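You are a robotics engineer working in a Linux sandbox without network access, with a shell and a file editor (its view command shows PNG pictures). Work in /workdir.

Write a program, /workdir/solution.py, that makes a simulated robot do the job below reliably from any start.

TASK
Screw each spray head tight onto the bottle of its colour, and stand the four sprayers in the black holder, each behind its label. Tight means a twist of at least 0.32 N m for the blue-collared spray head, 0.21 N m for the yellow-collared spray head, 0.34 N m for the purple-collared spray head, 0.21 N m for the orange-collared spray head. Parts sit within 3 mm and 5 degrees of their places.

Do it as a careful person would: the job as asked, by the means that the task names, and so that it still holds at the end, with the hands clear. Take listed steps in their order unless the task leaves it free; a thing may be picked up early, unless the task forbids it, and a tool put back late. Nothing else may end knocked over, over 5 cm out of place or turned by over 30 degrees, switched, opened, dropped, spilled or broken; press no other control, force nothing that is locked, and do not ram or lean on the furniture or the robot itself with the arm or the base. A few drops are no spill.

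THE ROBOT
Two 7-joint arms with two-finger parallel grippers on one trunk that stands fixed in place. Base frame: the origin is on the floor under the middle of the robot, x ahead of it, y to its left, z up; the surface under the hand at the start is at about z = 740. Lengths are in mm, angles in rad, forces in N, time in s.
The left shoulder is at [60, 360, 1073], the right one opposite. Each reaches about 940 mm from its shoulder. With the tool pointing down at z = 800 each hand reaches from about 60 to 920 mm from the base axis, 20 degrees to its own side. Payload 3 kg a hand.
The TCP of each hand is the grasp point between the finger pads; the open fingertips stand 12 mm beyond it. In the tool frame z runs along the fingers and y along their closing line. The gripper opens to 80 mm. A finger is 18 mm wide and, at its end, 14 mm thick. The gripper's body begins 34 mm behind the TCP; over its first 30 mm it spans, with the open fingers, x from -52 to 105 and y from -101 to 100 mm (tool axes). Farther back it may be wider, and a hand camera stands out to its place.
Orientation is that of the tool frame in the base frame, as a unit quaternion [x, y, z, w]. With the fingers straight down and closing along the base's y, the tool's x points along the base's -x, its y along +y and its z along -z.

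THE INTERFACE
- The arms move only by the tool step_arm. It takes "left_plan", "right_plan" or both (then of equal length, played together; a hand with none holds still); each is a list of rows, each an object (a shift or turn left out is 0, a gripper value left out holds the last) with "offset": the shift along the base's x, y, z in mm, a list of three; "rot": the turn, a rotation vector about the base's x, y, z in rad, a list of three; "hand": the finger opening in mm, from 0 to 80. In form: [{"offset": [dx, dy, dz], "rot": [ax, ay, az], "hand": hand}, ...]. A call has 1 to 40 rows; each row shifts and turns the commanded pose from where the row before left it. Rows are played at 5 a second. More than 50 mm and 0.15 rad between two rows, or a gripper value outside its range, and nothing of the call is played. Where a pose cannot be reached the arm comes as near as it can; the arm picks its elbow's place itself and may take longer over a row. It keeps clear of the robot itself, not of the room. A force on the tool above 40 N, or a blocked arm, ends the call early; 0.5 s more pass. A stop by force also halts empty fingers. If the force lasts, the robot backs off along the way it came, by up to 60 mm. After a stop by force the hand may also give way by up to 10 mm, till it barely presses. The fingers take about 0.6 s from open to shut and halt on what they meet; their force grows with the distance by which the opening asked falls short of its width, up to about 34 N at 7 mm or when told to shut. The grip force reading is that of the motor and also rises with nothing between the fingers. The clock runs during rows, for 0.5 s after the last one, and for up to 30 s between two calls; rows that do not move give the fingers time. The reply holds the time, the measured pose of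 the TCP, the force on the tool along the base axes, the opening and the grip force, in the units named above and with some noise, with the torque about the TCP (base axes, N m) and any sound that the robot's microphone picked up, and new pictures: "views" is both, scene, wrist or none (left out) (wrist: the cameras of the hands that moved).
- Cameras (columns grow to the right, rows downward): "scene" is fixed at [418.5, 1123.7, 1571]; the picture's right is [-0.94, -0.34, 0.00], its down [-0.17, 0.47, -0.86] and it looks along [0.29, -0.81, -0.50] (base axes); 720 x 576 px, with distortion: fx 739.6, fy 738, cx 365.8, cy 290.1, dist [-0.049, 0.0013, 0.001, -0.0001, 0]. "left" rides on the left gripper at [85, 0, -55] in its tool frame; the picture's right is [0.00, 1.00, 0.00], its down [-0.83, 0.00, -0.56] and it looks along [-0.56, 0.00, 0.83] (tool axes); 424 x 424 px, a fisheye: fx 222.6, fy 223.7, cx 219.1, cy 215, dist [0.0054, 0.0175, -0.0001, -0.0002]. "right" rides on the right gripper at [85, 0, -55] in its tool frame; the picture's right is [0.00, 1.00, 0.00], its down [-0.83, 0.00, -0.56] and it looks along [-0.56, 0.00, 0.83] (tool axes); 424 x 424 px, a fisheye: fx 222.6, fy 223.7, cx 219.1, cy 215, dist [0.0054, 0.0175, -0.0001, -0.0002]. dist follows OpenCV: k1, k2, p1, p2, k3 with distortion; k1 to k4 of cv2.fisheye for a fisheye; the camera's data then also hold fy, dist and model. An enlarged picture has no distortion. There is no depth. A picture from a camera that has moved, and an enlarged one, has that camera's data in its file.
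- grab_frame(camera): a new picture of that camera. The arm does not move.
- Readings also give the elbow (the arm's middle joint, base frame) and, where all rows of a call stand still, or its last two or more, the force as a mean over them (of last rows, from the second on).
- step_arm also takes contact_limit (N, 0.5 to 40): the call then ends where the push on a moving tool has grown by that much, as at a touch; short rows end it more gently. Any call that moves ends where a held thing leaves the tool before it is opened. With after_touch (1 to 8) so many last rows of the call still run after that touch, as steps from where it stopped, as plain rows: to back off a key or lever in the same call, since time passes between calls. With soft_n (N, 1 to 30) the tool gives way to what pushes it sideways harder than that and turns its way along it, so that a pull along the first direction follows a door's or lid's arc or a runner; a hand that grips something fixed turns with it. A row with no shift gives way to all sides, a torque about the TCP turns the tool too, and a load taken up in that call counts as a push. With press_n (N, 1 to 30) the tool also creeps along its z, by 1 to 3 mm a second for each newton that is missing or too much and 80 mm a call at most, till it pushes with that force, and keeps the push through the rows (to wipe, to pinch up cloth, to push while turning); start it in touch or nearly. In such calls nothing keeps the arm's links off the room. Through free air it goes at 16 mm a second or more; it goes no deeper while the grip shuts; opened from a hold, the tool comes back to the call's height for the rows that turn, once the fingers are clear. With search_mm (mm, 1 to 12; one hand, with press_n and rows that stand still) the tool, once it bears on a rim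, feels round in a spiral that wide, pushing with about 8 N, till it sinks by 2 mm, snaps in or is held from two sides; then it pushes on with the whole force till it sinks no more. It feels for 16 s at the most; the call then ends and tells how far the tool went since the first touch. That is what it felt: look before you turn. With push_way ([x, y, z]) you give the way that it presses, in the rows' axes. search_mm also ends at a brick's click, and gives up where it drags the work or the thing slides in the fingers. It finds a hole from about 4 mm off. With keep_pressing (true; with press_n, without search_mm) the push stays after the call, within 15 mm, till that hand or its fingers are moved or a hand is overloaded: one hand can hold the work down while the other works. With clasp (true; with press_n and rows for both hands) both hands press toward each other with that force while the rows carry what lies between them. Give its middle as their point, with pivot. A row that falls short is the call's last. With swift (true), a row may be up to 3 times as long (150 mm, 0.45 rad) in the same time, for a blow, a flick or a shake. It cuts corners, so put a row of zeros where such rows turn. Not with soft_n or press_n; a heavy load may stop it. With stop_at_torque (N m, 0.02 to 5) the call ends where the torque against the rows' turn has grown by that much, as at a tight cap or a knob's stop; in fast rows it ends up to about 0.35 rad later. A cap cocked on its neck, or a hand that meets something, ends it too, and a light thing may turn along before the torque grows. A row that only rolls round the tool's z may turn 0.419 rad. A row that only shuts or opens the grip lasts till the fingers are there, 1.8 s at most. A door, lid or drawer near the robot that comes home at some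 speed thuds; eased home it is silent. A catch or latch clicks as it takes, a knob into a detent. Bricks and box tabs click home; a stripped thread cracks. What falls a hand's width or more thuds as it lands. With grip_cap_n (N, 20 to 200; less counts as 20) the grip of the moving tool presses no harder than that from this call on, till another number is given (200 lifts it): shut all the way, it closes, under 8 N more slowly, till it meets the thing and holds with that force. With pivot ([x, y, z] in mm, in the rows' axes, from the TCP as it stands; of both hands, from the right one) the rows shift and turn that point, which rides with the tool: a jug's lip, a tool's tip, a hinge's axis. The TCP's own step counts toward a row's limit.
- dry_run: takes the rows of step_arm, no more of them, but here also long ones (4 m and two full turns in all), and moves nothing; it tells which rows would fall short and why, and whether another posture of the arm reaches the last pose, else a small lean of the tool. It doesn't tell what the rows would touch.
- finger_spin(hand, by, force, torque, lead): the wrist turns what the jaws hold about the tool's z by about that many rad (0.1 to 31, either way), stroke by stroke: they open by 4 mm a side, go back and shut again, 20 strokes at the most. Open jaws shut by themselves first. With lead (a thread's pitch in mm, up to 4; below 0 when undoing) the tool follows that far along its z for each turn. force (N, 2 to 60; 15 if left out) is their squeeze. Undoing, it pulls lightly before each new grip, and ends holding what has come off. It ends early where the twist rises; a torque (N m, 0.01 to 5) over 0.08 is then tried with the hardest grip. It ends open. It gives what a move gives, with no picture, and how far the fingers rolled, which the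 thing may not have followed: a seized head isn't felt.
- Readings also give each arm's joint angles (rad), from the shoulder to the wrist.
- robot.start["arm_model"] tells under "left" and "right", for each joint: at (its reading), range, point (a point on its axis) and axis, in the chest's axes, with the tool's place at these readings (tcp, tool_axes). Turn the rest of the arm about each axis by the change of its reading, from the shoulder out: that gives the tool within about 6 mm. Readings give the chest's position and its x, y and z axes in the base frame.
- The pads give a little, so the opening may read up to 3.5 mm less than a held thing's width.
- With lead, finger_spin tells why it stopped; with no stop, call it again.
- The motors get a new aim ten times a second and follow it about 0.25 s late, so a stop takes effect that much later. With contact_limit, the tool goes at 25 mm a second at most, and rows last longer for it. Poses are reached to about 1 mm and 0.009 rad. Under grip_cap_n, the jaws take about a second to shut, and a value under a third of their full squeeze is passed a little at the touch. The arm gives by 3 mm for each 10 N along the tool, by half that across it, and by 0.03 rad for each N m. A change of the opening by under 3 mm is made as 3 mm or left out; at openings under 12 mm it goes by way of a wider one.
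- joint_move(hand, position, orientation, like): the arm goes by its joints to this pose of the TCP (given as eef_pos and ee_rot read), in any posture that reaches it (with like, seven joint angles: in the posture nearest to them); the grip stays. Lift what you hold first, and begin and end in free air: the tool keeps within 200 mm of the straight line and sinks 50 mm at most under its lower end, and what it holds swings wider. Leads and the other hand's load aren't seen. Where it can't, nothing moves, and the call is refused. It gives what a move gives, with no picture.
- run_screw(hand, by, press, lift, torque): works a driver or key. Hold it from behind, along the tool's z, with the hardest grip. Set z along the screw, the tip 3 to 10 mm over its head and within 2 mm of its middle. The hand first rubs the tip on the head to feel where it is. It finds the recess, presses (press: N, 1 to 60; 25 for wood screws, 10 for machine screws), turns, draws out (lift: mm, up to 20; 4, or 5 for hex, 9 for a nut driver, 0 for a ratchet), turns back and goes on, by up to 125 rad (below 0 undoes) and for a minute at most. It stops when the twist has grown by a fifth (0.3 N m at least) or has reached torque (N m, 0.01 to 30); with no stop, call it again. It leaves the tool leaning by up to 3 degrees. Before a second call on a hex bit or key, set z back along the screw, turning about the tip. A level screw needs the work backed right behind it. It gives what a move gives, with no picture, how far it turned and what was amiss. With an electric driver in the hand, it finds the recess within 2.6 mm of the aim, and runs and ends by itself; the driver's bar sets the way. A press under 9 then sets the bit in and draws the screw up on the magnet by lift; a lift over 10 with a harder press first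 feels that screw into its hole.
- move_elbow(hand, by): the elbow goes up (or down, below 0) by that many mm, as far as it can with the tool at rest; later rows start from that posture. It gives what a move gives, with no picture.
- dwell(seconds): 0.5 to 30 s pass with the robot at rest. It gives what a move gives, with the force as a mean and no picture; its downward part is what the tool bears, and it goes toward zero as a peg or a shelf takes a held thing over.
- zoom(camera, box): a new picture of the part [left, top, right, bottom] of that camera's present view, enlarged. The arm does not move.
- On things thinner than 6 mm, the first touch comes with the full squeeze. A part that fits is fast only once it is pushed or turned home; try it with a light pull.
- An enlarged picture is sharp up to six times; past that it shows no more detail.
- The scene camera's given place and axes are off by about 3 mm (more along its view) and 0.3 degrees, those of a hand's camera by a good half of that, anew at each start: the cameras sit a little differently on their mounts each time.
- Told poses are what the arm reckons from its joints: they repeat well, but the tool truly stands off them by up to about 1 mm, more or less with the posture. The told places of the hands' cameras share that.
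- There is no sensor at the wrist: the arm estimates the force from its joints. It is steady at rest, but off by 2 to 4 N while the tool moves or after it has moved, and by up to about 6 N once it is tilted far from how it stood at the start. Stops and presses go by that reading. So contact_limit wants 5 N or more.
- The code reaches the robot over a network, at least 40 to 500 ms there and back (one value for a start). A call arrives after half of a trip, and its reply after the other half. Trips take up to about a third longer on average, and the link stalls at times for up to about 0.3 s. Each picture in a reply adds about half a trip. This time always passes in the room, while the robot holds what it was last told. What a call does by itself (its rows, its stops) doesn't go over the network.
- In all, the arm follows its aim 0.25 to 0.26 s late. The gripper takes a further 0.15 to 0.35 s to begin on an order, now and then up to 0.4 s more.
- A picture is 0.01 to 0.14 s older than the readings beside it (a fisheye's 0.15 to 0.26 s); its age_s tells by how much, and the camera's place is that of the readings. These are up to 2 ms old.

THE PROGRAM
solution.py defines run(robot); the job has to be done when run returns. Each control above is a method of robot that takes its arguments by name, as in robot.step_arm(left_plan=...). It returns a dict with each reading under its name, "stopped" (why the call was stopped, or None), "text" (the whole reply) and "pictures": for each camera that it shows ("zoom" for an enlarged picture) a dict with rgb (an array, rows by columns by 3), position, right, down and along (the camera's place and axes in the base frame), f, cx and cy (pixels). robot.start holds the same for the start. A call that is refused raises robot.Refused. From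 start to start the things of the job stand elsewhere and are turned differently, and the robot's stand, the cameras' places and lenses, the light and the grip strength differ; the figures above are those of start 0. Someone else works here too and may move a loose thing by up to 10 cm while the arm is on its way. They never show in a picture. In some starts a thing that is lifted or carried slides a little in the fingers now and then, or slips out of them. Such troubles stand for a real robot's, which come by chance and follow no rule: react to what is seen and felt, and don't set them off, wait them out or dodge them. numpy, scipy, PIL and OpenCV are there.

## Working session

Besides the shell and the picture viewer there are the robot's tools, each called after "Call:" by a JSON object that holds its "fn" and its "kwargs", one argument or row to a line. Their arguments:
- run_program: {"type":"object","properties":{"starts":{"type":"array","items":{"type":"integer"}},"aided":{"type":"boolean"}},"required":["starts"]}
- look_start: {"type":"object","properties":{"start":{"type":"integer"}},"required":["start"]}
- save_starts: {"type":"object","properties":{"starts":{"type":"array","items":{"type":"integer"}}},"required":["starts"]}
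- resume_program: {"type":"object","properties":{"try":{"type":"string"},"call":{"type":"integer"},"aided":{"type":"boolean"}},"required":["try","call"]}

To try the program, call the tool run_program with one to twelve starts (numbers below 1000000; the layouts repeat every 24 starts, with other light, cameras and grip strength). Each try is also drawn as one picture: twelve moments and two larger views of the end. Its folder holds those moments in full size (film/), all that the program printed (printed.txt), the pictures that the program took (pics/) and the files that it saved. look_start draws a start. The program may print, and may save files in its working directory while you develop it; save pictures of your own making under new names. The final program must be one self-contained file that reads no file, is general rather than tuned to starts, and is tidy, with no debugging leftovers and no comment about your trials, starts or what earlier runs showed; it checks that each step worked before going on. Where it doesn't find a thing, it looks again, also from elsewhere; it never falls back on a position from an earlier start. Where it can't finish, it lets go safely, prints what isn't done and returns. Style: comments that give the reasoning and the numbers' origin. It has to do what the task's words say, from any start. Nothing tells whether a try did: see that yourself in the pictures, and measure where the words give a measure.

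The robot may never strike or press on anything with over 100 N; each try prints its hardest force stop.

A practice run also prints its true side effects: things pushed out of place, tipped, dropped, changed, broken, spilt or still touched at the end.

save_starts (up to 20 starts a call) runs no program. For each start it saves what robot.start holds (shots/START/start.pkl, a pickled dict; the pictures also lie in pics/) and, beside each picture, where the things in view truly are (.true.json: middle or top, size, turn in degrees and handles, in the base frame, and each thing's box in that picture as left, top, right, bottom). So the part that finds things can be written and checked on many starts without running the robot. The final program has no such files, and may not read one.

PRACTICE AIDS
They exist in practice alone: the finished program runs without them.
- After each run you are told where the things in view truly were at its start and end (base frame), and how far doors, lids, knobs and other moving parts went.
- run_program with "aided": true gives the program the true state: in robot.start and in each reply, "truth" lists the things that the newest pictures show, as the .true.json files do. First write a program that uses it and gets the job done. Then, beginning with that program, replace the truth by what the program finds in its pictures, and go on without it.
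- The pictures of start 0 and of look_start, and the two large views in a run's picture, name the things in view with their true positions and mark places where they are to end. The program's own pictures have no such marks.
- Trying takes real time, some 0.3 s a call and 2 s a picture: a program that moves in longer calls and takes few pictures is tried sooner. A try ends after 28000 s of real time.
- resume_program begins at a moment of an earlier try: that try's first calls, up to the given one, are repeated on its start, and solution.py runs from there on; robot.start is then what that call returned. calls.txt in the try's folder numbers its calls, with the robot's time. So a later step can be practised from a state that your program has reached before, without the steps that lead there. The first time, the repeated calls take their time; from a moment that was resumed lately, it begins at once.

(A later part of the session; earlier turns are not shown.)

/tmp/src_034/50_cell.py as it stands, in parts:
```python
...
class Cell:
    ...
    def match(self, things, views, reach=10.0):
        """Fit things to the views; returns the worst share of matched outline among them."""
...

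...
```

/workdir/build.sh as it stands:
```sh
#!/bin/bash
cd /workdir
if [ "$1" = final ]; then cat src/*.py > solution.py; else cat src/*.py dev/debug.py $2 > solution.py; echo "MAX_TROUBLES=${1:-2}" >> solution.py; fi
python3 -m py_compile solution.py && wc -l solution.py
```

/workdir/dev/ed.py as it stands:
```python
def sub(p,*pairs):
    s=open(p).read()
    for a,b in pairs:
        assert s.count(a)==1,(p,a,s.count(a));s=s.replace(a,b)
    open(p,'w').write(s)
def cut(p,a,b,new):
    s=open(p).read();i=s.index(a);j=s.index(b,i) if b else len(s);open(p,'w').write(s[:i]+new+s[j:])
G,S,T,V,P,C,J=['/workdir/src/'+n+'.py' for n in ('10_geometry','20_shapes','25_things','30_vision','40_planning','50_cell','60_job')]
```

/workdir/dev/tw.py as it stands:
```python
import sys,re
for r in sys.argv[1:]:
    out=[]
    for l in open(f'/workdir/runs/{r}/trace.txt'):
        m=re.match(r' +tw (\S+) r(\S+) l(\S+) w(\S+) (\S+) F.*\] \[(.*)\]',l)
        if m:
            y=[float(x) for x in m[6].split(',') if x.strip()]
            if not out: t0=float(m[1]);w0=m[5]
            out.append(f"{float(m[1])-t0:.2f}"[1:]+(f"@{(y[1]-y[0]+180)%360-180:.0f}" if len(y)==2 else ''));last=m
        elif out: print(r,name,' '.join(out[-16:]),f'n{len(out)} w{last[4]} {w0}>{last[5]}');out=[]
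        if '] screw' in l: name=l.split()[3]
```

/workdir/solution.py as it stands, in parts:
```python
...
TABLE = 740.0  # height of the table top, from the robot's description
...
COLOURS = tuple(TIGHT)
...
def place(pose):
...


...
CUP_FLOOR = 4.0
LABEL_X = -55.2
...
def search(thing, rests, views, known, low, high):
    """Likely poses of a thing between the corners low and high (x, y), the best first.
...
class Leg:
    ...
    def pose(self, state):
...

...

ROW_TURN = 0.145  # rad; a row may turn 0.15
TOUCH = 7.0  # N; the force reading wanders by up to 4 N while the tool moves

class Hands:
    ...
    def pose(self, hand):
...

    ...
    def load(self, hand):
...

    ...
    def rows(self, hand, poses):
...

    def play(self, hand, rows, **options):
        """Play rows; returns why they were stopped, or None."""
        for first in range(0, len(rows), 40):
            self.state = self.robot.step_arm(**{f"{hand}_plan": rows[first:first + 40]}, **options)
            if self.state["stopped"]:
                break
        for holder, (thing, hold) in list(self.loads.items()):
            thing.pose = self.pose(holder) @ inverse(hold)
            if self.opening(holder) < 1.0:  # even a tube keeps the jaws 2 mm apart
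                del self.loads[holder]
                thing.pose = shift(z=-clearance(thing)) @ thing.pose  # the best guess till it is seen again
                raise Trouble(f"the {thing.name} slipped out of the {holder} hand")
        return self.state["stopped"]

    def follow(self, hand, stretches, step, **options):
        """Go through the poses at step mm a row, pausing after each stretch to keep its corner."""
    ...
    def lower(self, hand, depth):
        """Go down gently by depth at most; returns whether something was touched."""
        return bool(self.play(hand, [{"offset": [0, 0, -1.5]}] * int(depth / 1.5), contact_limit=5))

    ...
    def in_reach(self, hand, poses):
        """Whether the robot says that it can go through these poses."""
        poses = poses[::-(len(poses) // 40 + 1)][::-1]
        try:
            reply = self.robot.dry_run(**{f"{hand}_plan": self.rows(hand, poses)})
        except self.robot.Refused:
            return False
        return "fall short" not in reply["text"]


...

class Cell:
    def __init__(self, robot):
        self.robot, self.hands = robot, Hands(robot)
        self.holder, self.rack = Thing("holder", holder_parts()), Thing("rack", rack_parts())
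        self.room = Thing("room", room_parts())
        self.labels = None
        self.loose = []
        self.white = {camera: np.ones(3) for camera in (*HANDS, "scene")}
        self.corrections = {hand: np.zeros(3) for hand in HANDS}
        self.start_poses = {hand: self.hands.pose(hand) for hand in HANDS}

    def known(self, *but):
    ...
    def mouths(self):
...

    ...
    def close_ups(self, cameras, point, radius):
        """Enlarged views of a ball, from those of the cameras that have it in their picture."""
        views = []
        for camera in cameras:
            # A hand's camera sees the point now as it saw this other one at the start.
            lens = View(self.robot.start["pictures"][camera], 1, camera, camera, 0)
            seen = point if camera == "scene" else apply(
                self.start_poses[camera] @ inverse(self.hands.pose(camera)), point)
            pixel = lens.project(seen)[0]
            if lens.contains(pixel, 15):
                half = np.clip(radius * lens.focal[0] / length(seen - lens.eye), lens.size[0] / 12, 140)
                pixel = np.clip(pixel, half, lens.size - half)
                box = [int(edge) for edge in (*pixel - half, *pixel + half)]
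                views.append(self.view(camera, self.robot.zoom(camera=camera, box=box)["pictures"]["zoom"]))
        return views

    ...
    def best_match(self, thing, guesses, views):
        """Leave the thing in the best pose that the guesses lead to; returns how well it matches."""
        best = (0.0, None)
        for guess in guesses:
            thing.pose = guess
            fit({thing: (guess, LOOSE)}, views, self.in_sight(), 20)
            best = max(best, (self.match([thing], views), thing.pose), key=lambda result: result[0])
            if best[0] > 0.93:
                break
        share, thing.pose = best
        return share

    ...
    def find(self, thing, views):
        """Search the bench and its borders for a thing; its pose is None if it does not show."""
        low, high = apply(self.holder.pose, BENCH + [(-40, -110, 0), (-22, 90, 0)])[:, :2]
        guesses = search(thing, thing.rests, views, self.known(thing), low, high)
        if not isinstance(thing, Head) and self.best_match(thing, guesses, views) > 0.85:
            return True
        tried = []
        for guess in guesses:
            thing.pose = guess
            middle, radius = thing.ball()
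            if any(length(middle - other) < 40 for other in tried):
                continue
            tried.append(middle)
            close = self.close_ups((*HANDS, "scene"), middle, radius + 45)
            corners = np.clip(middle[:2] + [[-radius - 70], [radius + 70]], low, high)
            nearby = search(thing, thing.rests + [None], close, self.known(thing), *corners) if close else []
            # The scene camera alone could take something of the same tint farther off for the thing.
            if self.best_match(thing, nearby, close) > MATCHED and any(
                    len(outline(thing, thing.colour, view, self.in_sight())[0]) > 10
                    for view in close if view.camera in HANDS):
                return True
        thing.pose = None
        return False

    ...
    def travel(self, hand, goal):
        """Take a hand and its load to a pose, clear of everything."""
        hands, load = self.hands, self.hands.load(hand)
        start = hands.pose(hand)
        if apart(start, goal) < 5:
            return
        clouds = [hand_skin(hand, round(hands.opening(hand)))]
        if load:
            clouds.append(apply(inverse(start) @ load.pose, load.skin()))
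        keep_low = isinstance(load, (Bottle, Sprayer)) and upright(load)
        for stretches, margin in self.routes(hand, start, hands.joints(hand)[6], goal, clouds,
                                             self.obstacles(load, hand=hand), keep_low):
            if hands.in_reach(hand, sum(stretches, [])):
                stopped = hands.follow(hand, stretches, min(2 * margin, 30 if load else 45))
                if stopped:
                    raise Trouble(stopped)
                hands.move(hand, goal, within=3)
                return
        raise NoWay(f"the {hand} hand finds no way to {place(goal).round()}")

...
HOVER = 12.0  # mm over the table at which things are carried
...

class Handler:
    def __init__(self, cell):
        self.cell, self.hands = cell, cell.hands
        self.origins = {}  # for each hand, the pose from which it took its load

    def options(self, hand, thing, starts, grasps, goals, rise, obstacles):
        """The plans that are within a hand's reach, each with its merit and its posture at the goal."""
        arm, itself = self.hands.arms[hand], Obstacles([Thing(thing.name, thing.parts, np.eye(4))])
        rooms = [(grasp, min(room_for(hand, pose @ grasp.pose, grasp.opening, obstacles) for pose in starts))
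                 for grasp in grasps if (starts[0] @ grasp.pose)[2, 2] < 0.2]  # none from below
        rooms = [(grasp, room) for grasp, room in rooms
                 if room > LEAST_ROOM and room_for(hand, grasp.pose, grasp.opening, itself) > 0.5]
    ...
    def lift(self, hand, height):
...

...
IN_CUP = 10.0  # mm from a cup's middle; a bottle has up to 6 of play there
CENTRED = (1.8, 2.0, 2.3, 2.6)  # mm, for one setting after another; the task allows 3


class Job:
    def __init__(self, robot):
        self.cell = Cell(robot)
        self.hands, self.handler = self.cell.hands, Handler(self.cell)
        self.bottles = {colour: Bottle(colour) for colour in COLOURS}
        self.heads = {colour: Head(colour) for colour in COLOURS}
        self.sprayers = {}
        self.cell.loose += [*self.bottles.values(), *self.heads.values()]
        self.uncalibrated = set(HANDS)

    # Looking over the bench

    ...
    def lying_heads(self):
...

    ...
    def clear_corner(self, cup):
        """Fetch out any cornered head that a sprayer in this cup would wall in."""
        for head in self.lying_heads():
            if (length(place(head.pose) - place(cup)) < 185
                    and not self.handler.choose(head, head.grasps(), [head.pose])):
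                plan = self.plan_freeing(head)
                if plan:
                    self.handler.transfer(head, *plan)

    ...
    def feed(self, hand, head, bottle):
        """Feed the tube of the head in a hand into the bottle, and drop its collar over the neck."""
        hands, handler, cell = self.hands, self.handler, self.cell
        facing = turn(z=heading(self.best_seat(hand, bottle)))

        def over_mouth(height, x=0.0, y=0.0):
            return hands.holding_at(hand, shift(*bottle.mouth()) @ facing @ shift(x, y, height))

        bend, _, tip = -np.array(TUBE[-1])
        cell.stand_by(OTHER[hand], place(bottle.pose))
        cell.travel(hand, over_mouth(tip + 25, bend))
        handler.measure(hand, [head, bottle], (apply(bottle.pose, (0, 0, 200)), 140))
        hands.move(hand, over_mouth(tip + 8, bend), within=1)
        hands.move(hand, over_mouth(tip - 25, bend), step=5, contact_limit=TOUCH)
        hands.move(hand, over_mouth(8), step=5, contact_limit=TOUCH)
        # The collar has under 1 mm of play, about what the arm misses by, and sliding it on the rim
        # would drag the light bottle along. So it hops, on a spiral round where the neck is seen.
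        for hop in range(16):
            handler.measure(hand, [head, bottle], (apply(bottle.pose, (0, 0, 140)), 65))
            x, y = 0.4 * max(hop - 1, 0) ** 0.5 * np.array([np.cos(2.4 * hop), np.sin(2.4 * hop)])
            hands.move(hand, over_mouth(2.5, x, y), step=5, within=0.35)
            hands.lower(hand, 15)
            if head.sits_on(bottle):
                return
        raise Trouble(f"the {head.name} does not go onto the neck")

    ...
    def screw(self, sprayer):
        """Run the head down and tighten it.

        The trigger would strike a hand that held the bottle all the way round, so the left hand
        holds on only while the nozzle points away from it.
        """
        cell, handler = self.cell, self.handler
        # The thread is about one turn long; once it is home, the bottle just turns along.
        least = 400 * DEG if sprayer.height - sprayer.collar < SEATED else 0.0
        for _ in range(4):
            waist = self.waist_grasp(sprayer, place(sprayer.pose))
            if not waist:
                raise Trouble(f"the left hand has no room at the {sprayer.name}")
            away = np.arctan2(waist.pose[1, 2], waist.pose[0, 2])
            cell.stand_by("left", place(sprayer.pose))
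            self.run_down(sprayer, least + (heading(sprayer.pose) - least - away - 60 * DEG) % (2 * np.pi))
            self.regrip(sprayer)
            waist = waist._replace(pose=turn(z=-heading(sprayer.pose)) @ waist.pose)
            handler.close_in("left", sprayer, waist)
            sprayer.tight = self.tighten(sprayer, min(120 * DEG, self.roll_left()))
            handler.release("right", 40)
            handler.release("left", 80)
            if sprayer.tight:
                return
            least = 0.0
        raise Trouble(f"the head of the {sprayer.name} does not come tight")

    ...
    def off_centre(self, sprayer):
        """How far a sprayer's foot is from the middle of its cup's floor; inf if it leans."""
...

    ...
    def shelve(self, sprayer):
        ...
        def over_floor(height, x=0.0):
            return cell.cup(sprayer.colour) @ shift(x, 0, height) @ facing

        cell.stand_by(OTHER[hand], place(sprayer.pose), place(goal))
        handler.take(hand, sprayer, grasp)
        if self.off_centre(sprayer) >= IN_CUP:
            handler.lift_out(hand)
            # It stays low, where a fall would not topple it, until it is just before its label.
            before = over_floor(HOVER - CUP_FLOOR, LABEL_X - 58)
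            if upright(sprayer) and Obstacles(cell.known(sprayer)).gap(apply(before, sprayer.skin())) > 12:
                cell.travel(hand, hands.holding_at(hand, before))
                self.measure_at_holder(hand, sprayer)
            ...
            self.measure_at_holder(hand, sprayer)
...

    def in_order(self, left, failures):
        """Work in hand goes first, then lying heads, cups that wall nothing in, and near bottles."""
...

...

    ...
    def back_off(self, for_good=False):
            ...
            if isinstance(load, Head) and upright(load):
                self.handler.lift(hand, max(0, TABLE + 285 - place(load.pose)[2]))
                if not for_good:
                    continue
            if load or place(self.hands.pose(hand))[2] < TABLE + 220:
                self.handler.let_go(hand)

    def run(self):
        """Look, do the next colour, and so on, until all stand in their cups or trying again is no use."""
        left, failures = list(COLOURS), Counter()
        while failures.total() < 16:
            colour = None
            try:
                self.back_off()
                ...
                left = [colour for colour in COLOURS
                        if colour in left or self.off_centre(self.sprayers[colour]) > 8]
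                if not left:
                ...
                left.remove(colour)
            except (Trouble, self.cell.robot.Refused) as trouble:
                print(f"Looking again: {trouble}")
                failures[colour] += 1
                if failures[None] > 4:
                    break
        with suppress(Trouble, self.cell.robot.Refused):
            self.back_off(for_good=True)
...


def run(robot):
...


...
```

```bash
cd /workdir && python3 dev/tw.py 034_start97 034_start100 034_start96 029_start50 029_start63 | cut -c4-200; python3 - <<'E'
import re,glob,numpy as np
# slack-phase readings (aided runs: the head still turns freely against the bottle)
S=[]
for d in glob.glob('/workdir/runs/02[5-9]*')+glob.glob('/workdir/runs/03[012]*'):
    out=[]
    for l in open(d+'/trace.txt'):
        m=re.match(r' +tw (\S+) r(\S+) l(\S+) w(\S+) (\S+) F.*\] \[(\S+), (\S+)\]',l)
        if m: out.append([float(x) for x in m.groups()])
        elif out:
            a=np.array(out);rel=np.unwrap((a[:,6]-a[:,5])*np.pi/180)*180/np.pi;out=[]
            S+=[(r-rel[-1],t-a[0,0],a[:,0].max()-a[0,0]) for r,t in zip(rel[1:],a[1:,0])]
S=np.array(S)
for lo,hi in((0,1),(1,3),(3,5),(5,8),(8,11),(11,14),(14,18),(18,25),(25,200)):
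    s=S[(S[:,0]>=lo)&(S[:,0]<hi)];print(lo,hi,len(s),np.percentile(s[:,1],[0,5,50,95,100]).round(2) if len(s) else '')
E
```

```text
_start97 blue .00 .15 .25 .22 .28 .27 .35 .47 .46 .43 .58 .76 .42 .57 .71 n15 w15.2 58.1>56.6
_start97 yellow .00 .37 .30 .29 .40 .33 .40 .75 .39 .52 .82 .74 n12 w15.6 53.2>56.2
_start97 orange .37 .35 .42 .36 .45 .35 .50 .66 .53 .65 .58 .46 .59 .75 .98 .98 n17 w15.2 53.6>54.3
_start97 purple .00 .33 .35 .45 .48 .60 .64 .57 .64 .66 .87 .99 .30 n13 w16.0 57.4>57.4
_start100 yellow .00 .22 .34 .31 .35 .46 .45 .67 .00 .18 n10 w14.8 54.0>53.4
_start100 orange .00 .27 .28 .30 .30 .30 .33 .55 .56 .79 .86 .44 .90 .98 .82 n15 w15.4 54.4>52.0
_start100 purple .00 .29 .37 .46 .57 .57 .62 .78 .77 .83 .03 n11 w14.6 58.8>61.0
_start100 blue .00 .24 .30 .29 .40 .46 .55 .59 .39 .57 .82 .70 .84 .07 n14 w14.8 58.8>57.0
_start96 yellow .00 .21 .13 .19 .16 .29 .21 .33 .25 .28 .32 .40 .53 n13 w16.2 56.1>54.9
_start96 orange .00 .11 .23 .17 .29 .27 .30 .45 .41 .54 .60 n11 w15.9 56.4>58.2
_start96 blue .00 .24 .34 .41 .42 .43 .53 .50 .59 n9 w15.3 60.6>60.3
_start96 purple .00 .18 .26 .36 .43 .54 .58 .58 .53 n9 w15.3 59.7>59.7
_start50 yellow .00@99 .32@96 .34@93 .41@90 .46@87 .42@85 .48@82 .68@82 .86@82 .89@82 .09@81 n11 w15.4 59.2>58.0
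_start50 blue .00@-22 .16@-24 .29@-27 .41@-30 .29@-33 .45@-35 .48@-36 .52@-39 .65@-41 .43@-44 .61@-46 .84@-45 .95@-45 .00@-46 n14 w15.8 58.8>57.8
_start50 orange .00@-52 .26@-54 .31@-57 .40@-59 .46@-62 .48@-65 .46@-68 .91@-68 .57@-68 .97@-68 .09@-68 n11 w15.4 58.9>57.8
_start50 purple .00@-49 .27@-50 .30@-54 .33@-56 .43@-59 .47@-61 .56@-64 .62@-66 .62@-69 .65@-72 .77@-72 .90@-72 .99@-73 .12@-72 n14 w16.1 58.5>57.8
_start63 yellow .00@-50 .34@-53 .29@-56 .39@-59 .35@-61 .47@-64 .44@-68 .65@-68 .81@-68 .98@-68 .98@-68 n11 w15.5 53.3>57.5
_start63 orange .00@-17 .19@-19 .29@-21 .34@-24 .34@-27 .35@-30 .36@-33 .83@-34 .96@-33 .10@-34 n10 w15.5 53.2>53.1
_start63 purple .00@-117 .15@-119 .21@-122 .22@-125 .30@-127 .44@-129 .45@-132 .53@-135 .61@-137 .50@-140 .72@-140 .93@-141 .04@-140 n13 w15.5 58.7>57.8
_start63 blue .00@-39 .33@-41 .32@-44 .51@-47 .47@-50 .48@-53 .58@-56 .64@-58 .71@-61 .01@-62 n10 w14.6 57.8>57.8
0 1 469 [0.26 0.37 0.68 1.03 1.12]
1 3 185 [0.16 0.26 0.54 0.86 0.97]
3 5 124 [0.2  0.25 0.44 0.68 0.75]
5 8 192 [0.18 0.24 0.42 0.64 0.74]
8 11 191 [0.09 0.2  0.36 0.58 0.67]
11 14 194 [0.08 0.16 0.33 0.52 0.6 ]
14 18 189 [0.   0.15 0.27 0.45 0.51]
18 25 142 [0.08 0.13 0.23 0.35 0.47]
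25 200 0 
```

```bash
cd /workdir && python3 - <<'E'
import re,glob,numpy as np
R=[]
for d in sorted(glob.glob('/workdir/runs/02[5-9]*')+glob.glob('/workdir/runs/03[012]*')):
    out=[]
    for l in open(d+'/trace.txt'):
        m=re.match(r' +tw (\S+) r(\S+) l(\S+) w(\S+) (\S+) F.*\] \[(\S+), (\S+)\]',l)
        if m: out.append([float(x) for x in m.groups()])
        elif out:
            a=np.array(out);rel=np.unwrap((a[:,6]-a[:,5])*np.pi/180)*180/np.pi;out=[]
            n=int(d.split('start')[-1]);R.append((n%24,name,(rel[-1]+180)%360-180,a[:,0].max()-a[0,0],rel[0]-rel[-1],n))
        if '] screw' in l: name=l.split()[3]
from collections import defaultdict
G=defaultdict(list)
for r in R: G[r[:2]].append(r[2:])
for k in sorted(G):
    if min(x[1] for x in G[k])<0.6 and max(x[1] for x in G[k])>0.8: print(k,' '.join(f'{a:.0f}°/{t:.2f}/{s:.0f}' for a,t,s,n in sorted(G[k],key=lambda x:x[1])))
E
```

```text
(7, 'orange') -17°/0.46/17 -36°/0.98/20
(7, 'yellow') -57°/0.54/17 -69°/1.04/19
(10, 'yellow') -87°/0.53/17 -89°/0.93/17
(13, 'yellow') -66°/0.56/17 -41°/0.66/16 -43°/0.95/20
(15, 'blue') -52°/0.54/23 -50°/0.60/19 -48°/1.00/23 -62°/1.01/23
(15, 'purple') -18°/0.53/24 -140°/1.04/23 -115°/1.08/23
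(15, 'yellow') -88°/0.51/18 -95°/0.68/16 -68°/0.98/18 -92°/1.05/18
(21, 'orange') -74°/0.53/17 -65°/0.83/19
(22, 'purple') 85°/0.59/24 -26°/0.83/24
```

```bash
cd /workdir && grep -l Traceback runs/02[5-9]*/trace.txt runs/03*/trace.txt; python3 - <<'E'
exec(open('dev/ed.py').read())
sub(C,("""ROW_TURN = 0.145  # rad; a row may turn 0.15
""","""MOST_ROWS = 40  # in one call
ROW_TURN = 0.145  # rad; a row may turn 0.15
"""),
("""        for first in range(0, len(rows), 40):
            self.state = self.robot.step_arm(**{f"{hand}_plan": rows[first:first + 40]}, **options)
""","""        for first in range(0, len(rows), MOST_ROWS):
            self.state = self.robot.step_arm(**{f"{hand}_plan": rows[first:first + MOST_ROWS]}, **options)
"""),
("len(poses) // 40 + 1","len(poses) // MOST_ROWS + 1"),
('''"""Go down gently by depth at most; returns whether something was touched."""''',
 '''"""Go down by depth at most, to the lightest touch that the arm feels; returns whether it came."""'''),
("""                half = np.clip(radius""","""                # Enlarging by more than six times shows no more detail.
                half = np.clip(radius"""),
("""        if not isinstance(thing, Head) and self.best_match(thing, guesses, views) > 0.85:
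""","""        # A bottle is big enough to be sure of from afar; anything less clear gets a closer look.
        if not isinstance(thing, Head) and self.best_match(thing, guesses, views) > 0.85:
"""),
("""                stopped = hands.follow(hand, stretches, min(""","""                # The arm lags behind its aim, so the tighter the way, the slower it goes.
                stopped = hands.follow(hand, stretches, min("""),
("""class Cell:
""",'''class Cell:
    """What the robot believes about its surroundings, and the means to look and to move in them."""

'''),
("""            if best[0] > 0.93:
""","""            if best[0] > 0.93:  # no other guess could do much better
"""))
sub(J,("""class Handler:
""",'''class Handler:
    """Chooses holds, and takes, carries and sets down single things."""

'''),
("""class Job:
""",'''class Job:
    """The steps for one colour, and the order in which the colours are taken."""

'''),
("""        \"\"\"Fetch out any cornered head that a sprayer in this cup would wall in.\"\"\"
        for head in self.lying_heads():
""","""        \"\"\"Fetch out any cornered head that a sprayer in this cup would wall in.\"\"\"
        for head in self.lying_heads():
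            # 185 mm are half a hand's width, a nozzle's reach and some play.
"""),
("""            x, y = 0.4 * max(hop - 1, 0) ** 0.5""","""            # Turning by the golden angle, 2.4 rad, spreads the hops evenly.
            x, y = 0.4 * max(hop - 1, 0) ** 0.5"""),
("""        holds on only while the nozzle points away from it.
""","""        holds on only while the nozzle points away from it, give or take 60 degrees.
"""),
("""            before = over_floor(HOVER - CUP_FLOOR, LABEL_X - 58)
""","""            before = over_floor(HOVER - CUP_FLOOR, LABEL_X - 58)  # its radius is 41 mm
"""),
("""                self.handler.lift(hand, max(0, TABLE + 285 - place(load.pose)[2]))
""","""                # With the collar 285 mm up, the tube's tip is over the bottles' mouths.
                self.handler.lift(hand, max(0, TABLE + 285 - place(load.pose)[2]))
"""),
("""            if load or place(self.hands.pose(hand))[2] < TABLE + 220:
""","""            if load or place(self.hands.pose(hand))[2] < TABLE + 220:  # a sprayer is under 200 mm tall
"""),
("""the task allows 3
""","""the task allows 3
MOST_FAILURES = 16  # four for each colour
MOST_VAIN_LOOKS = 5  # rounds in which no colour can even be begun
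"""),
("""        while failures.total() < 16:
""","""        while failures.total() < MOST_FAILURES and failures[None] < MOST_VAIN_LOOKS:
"""),
("""                if failures[None] > 4:
                    break
""",""),
("""        left, failures = list(COLOURS), Counter()
""","""        left, failures = list(COLOURS), Counter()
        # The last two come from a picture to which nothing can be fitted.
        setbacks = Trouble, self.cell.robot.Refused, np.linalg.LinAlgError, cv2.error
"""),
("except (Trouble, self.cell.robot.Refused) as trouble","except setbacks as trouble"),
("with suppress(Trouble, self.cell.robot.Refused):","with suppress(*setbacks):"),
("self.off_centre(self.sprayers[colour]) > 8]","self.off_centre(self.sprayers[colour]) > IN_CUP]"))
s=open(J).read();i=s.index("    def in_order(")
import re
s=s[:i]+re.sub(r'(?<!")\bleft\b(?!")','undone',s[i:]);open(J,'w').write(s)
E
./build.sh final; awk 'length>110 {print length": "$0}' solution.py; sed -n '/    def back_off/,$p' solution.py; python3 - <<'E'
import ast,re
s=open('/workdir/solution.py').read();t=ast.parse(s)
names=[n.name for n in ast.walk(t) if isinstance(n,(ast.FunctionDef,ast.ClassDef))]+[x.id for n in t.body if isinstance(n,ast.Assign) for x in n.targets if isinstance(x,ast.Name)]+[a.asname or a.name for n in t.body if isinstance(n,(ast.Import,ast.ImportFrom)) for a in n.names]
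print('unused:',[n for n in set(names) if len(re.findall(r'\b'+n+r'\b',s))<2])
print([l.strip() for l in s.split('\n') if re.search(r'#.*(trial|start \d|run[s ]|earlier|layout)|open\(|truth|print\(',l)])
E
```

```text
runs/026_start10/trace.txt
runs/031_start85/trace.txt
runs/031_start87/trace.txt
2142 solution.py
    def back_off(self, for_good=False):
        """After a mishap: free the hands without dropping anything. An upright head is kept for later."""
        for hand in HANDS[::-1]:
            load = self.hands.load(hand)
            if isinstance(load, Head) and upright(load):
                # With the collar 285 mm up, the tube's tip is over the bottles' mouths.
                self.handler.lift(hand, max(0, TABLE + 285 - place(load.pose)[2]))
                if not for_good:
                    continue
            if load or place(self.hands.pose(hand))[2] < TABLE + 220:  # a sprayer is under 200 mm tall
                self.handler.let_go(hand)

    def run(self):
        """Look, do the next colour, and so on, until all stand in their cups or trying again is no use."""
        undone, failures = list(COLOURS), Counter()
        # The last two come from a picture to which nothing can be fitted.
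        setbacks = Trouble, self.cell.robot.Refused, np.linalg.LinAlgError, cv2.error
        while failures.total() < MOST_FAILURES and failures[None] < MOST_VAIN_LOOKS:
            colour = None
            try:
                self.back_off()
                self.survey()
                undone = [colour for colour in COLOURS
                        if colour in undone or self.off_centre(self.sprayers[colour]) > IN_CUP]
                if not undone:
                    undone = [colour for colour in COLOURS if not self.still_centred(self.sprayers[colour])]
                    failures.update(undone)
                if not undone:
                    return
                colour, transfers = self.plan_next(self.in_order(undone, failures))
                for thing, plan in transfers:
                    self.handler.transfer(thing, *plan)
                self.make(colour)
                undone.remove(colour)
            except setbacks as trouble:
                print(f"Looking again: {trouble}")
                failures[colour] += 1
        with suppress(*setbacks):
            self.back_off(for_good=True)
            self.look_out(LOOKOUTS[0])
        for colour in undone:
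            print(f"Not done: the {colour} sprayer")


def run(robot):
    Job(robot).run()
unused: []
['# below it off the table. It needs a long run in to get under the right hand.', 'for least in (15, 7):  # it wanders by a few mm while its head is run down', 'print(f"Looking again: {trouble}")', 'print(f"Not done: the {colour} sprayer")']
```

```bash
cd /workdir && for r in 026_start10 031_start85 031_start87; do grep -A60 Traceback runs/$r/trace.txt | grep -v "^ *[~^]*$" | tail -n 6 | cut -c1-150; done; grep -n '"left"' src/60_job.py | sed -n 1,30p | cut -c1-60 | tail -n 4; sed -n '/def in_order/,/key=rank/p' src/60_job.py
```

```text
  File "solution.py", line 920, in workable
    return (slack[1:].min() > -1 and overrun.max() < overrun[0] + 0.1
    return umr_minimum(a, axis, None, out, keepdims, initial, where)
ValueError: zero-size array to reduction operation minimum which has no identity
[608s c355] end real 630s cpu 50s
  File "solution.py", line 2044, in run
    self.back_off(for_good=True)
  File "solution.py", line 2092, in f
    if before: before(self, *a, **k)
TypeError: <lambda>() got an unexpected keyword argument 'for_good'
[1914s c962] end real 2489s cpu 573s
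  File "solution.py", line 2044, in run
    self.back_off(for_good=True)
  File "solution.py", line 2092, in f
    if before: before(self, *a, **k)
TypeError: <lambda>() got an unexpected keyword argument 'for_good'
[1050s c577] end real 1314s cpu 84s
491:            cell.stand_by("left", place(sprayer.pose))
495:            handler.close_in("left", sprayer, waist)
498:            handler.release("left", 80)
517:        self.measure_at_holder("left", sprayer)
    def in_order(self, undone, failures):
        """Work in hand goes first, then lying heads, cups that wall nothing in, and near bottles."""
        def rank(colour):
            head, cup = self.heads[colour], self.cell.cup(colour)
            others = [place(inverse(cup) @ thing.pose) for thing in self.cell.known(self.bottles[colour])
                      if isinstance(thing, Bottle)]
            return (not self.hands.hand_on(head), failures[colour] // 3,
                    colour not in self.sprayers, head not in self.lying_heads(),
                    self.crowding(place(cup)) > 215 or any(x > 60 and abs(y) < 70 for x, y, _ in others),
                    length(place(self.things_of(colour)[0].pose) - self.free_spots()[0]))

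        return sorted((colour for colour in undone
                       if all(thing.pose is not None for thing in self.things_of(colour))), key=rank)
```

```bash
cd /workdir && ./build.sh final && cp solution.py /tmp/final_035.py && rm -rf /tmp/src_035 && cp -r src /tmp/src_035 && md5sum solution.py
```

```text
2142 solution.py
b156a452c87050e3c4cbc277a80cb342  solution.py
```

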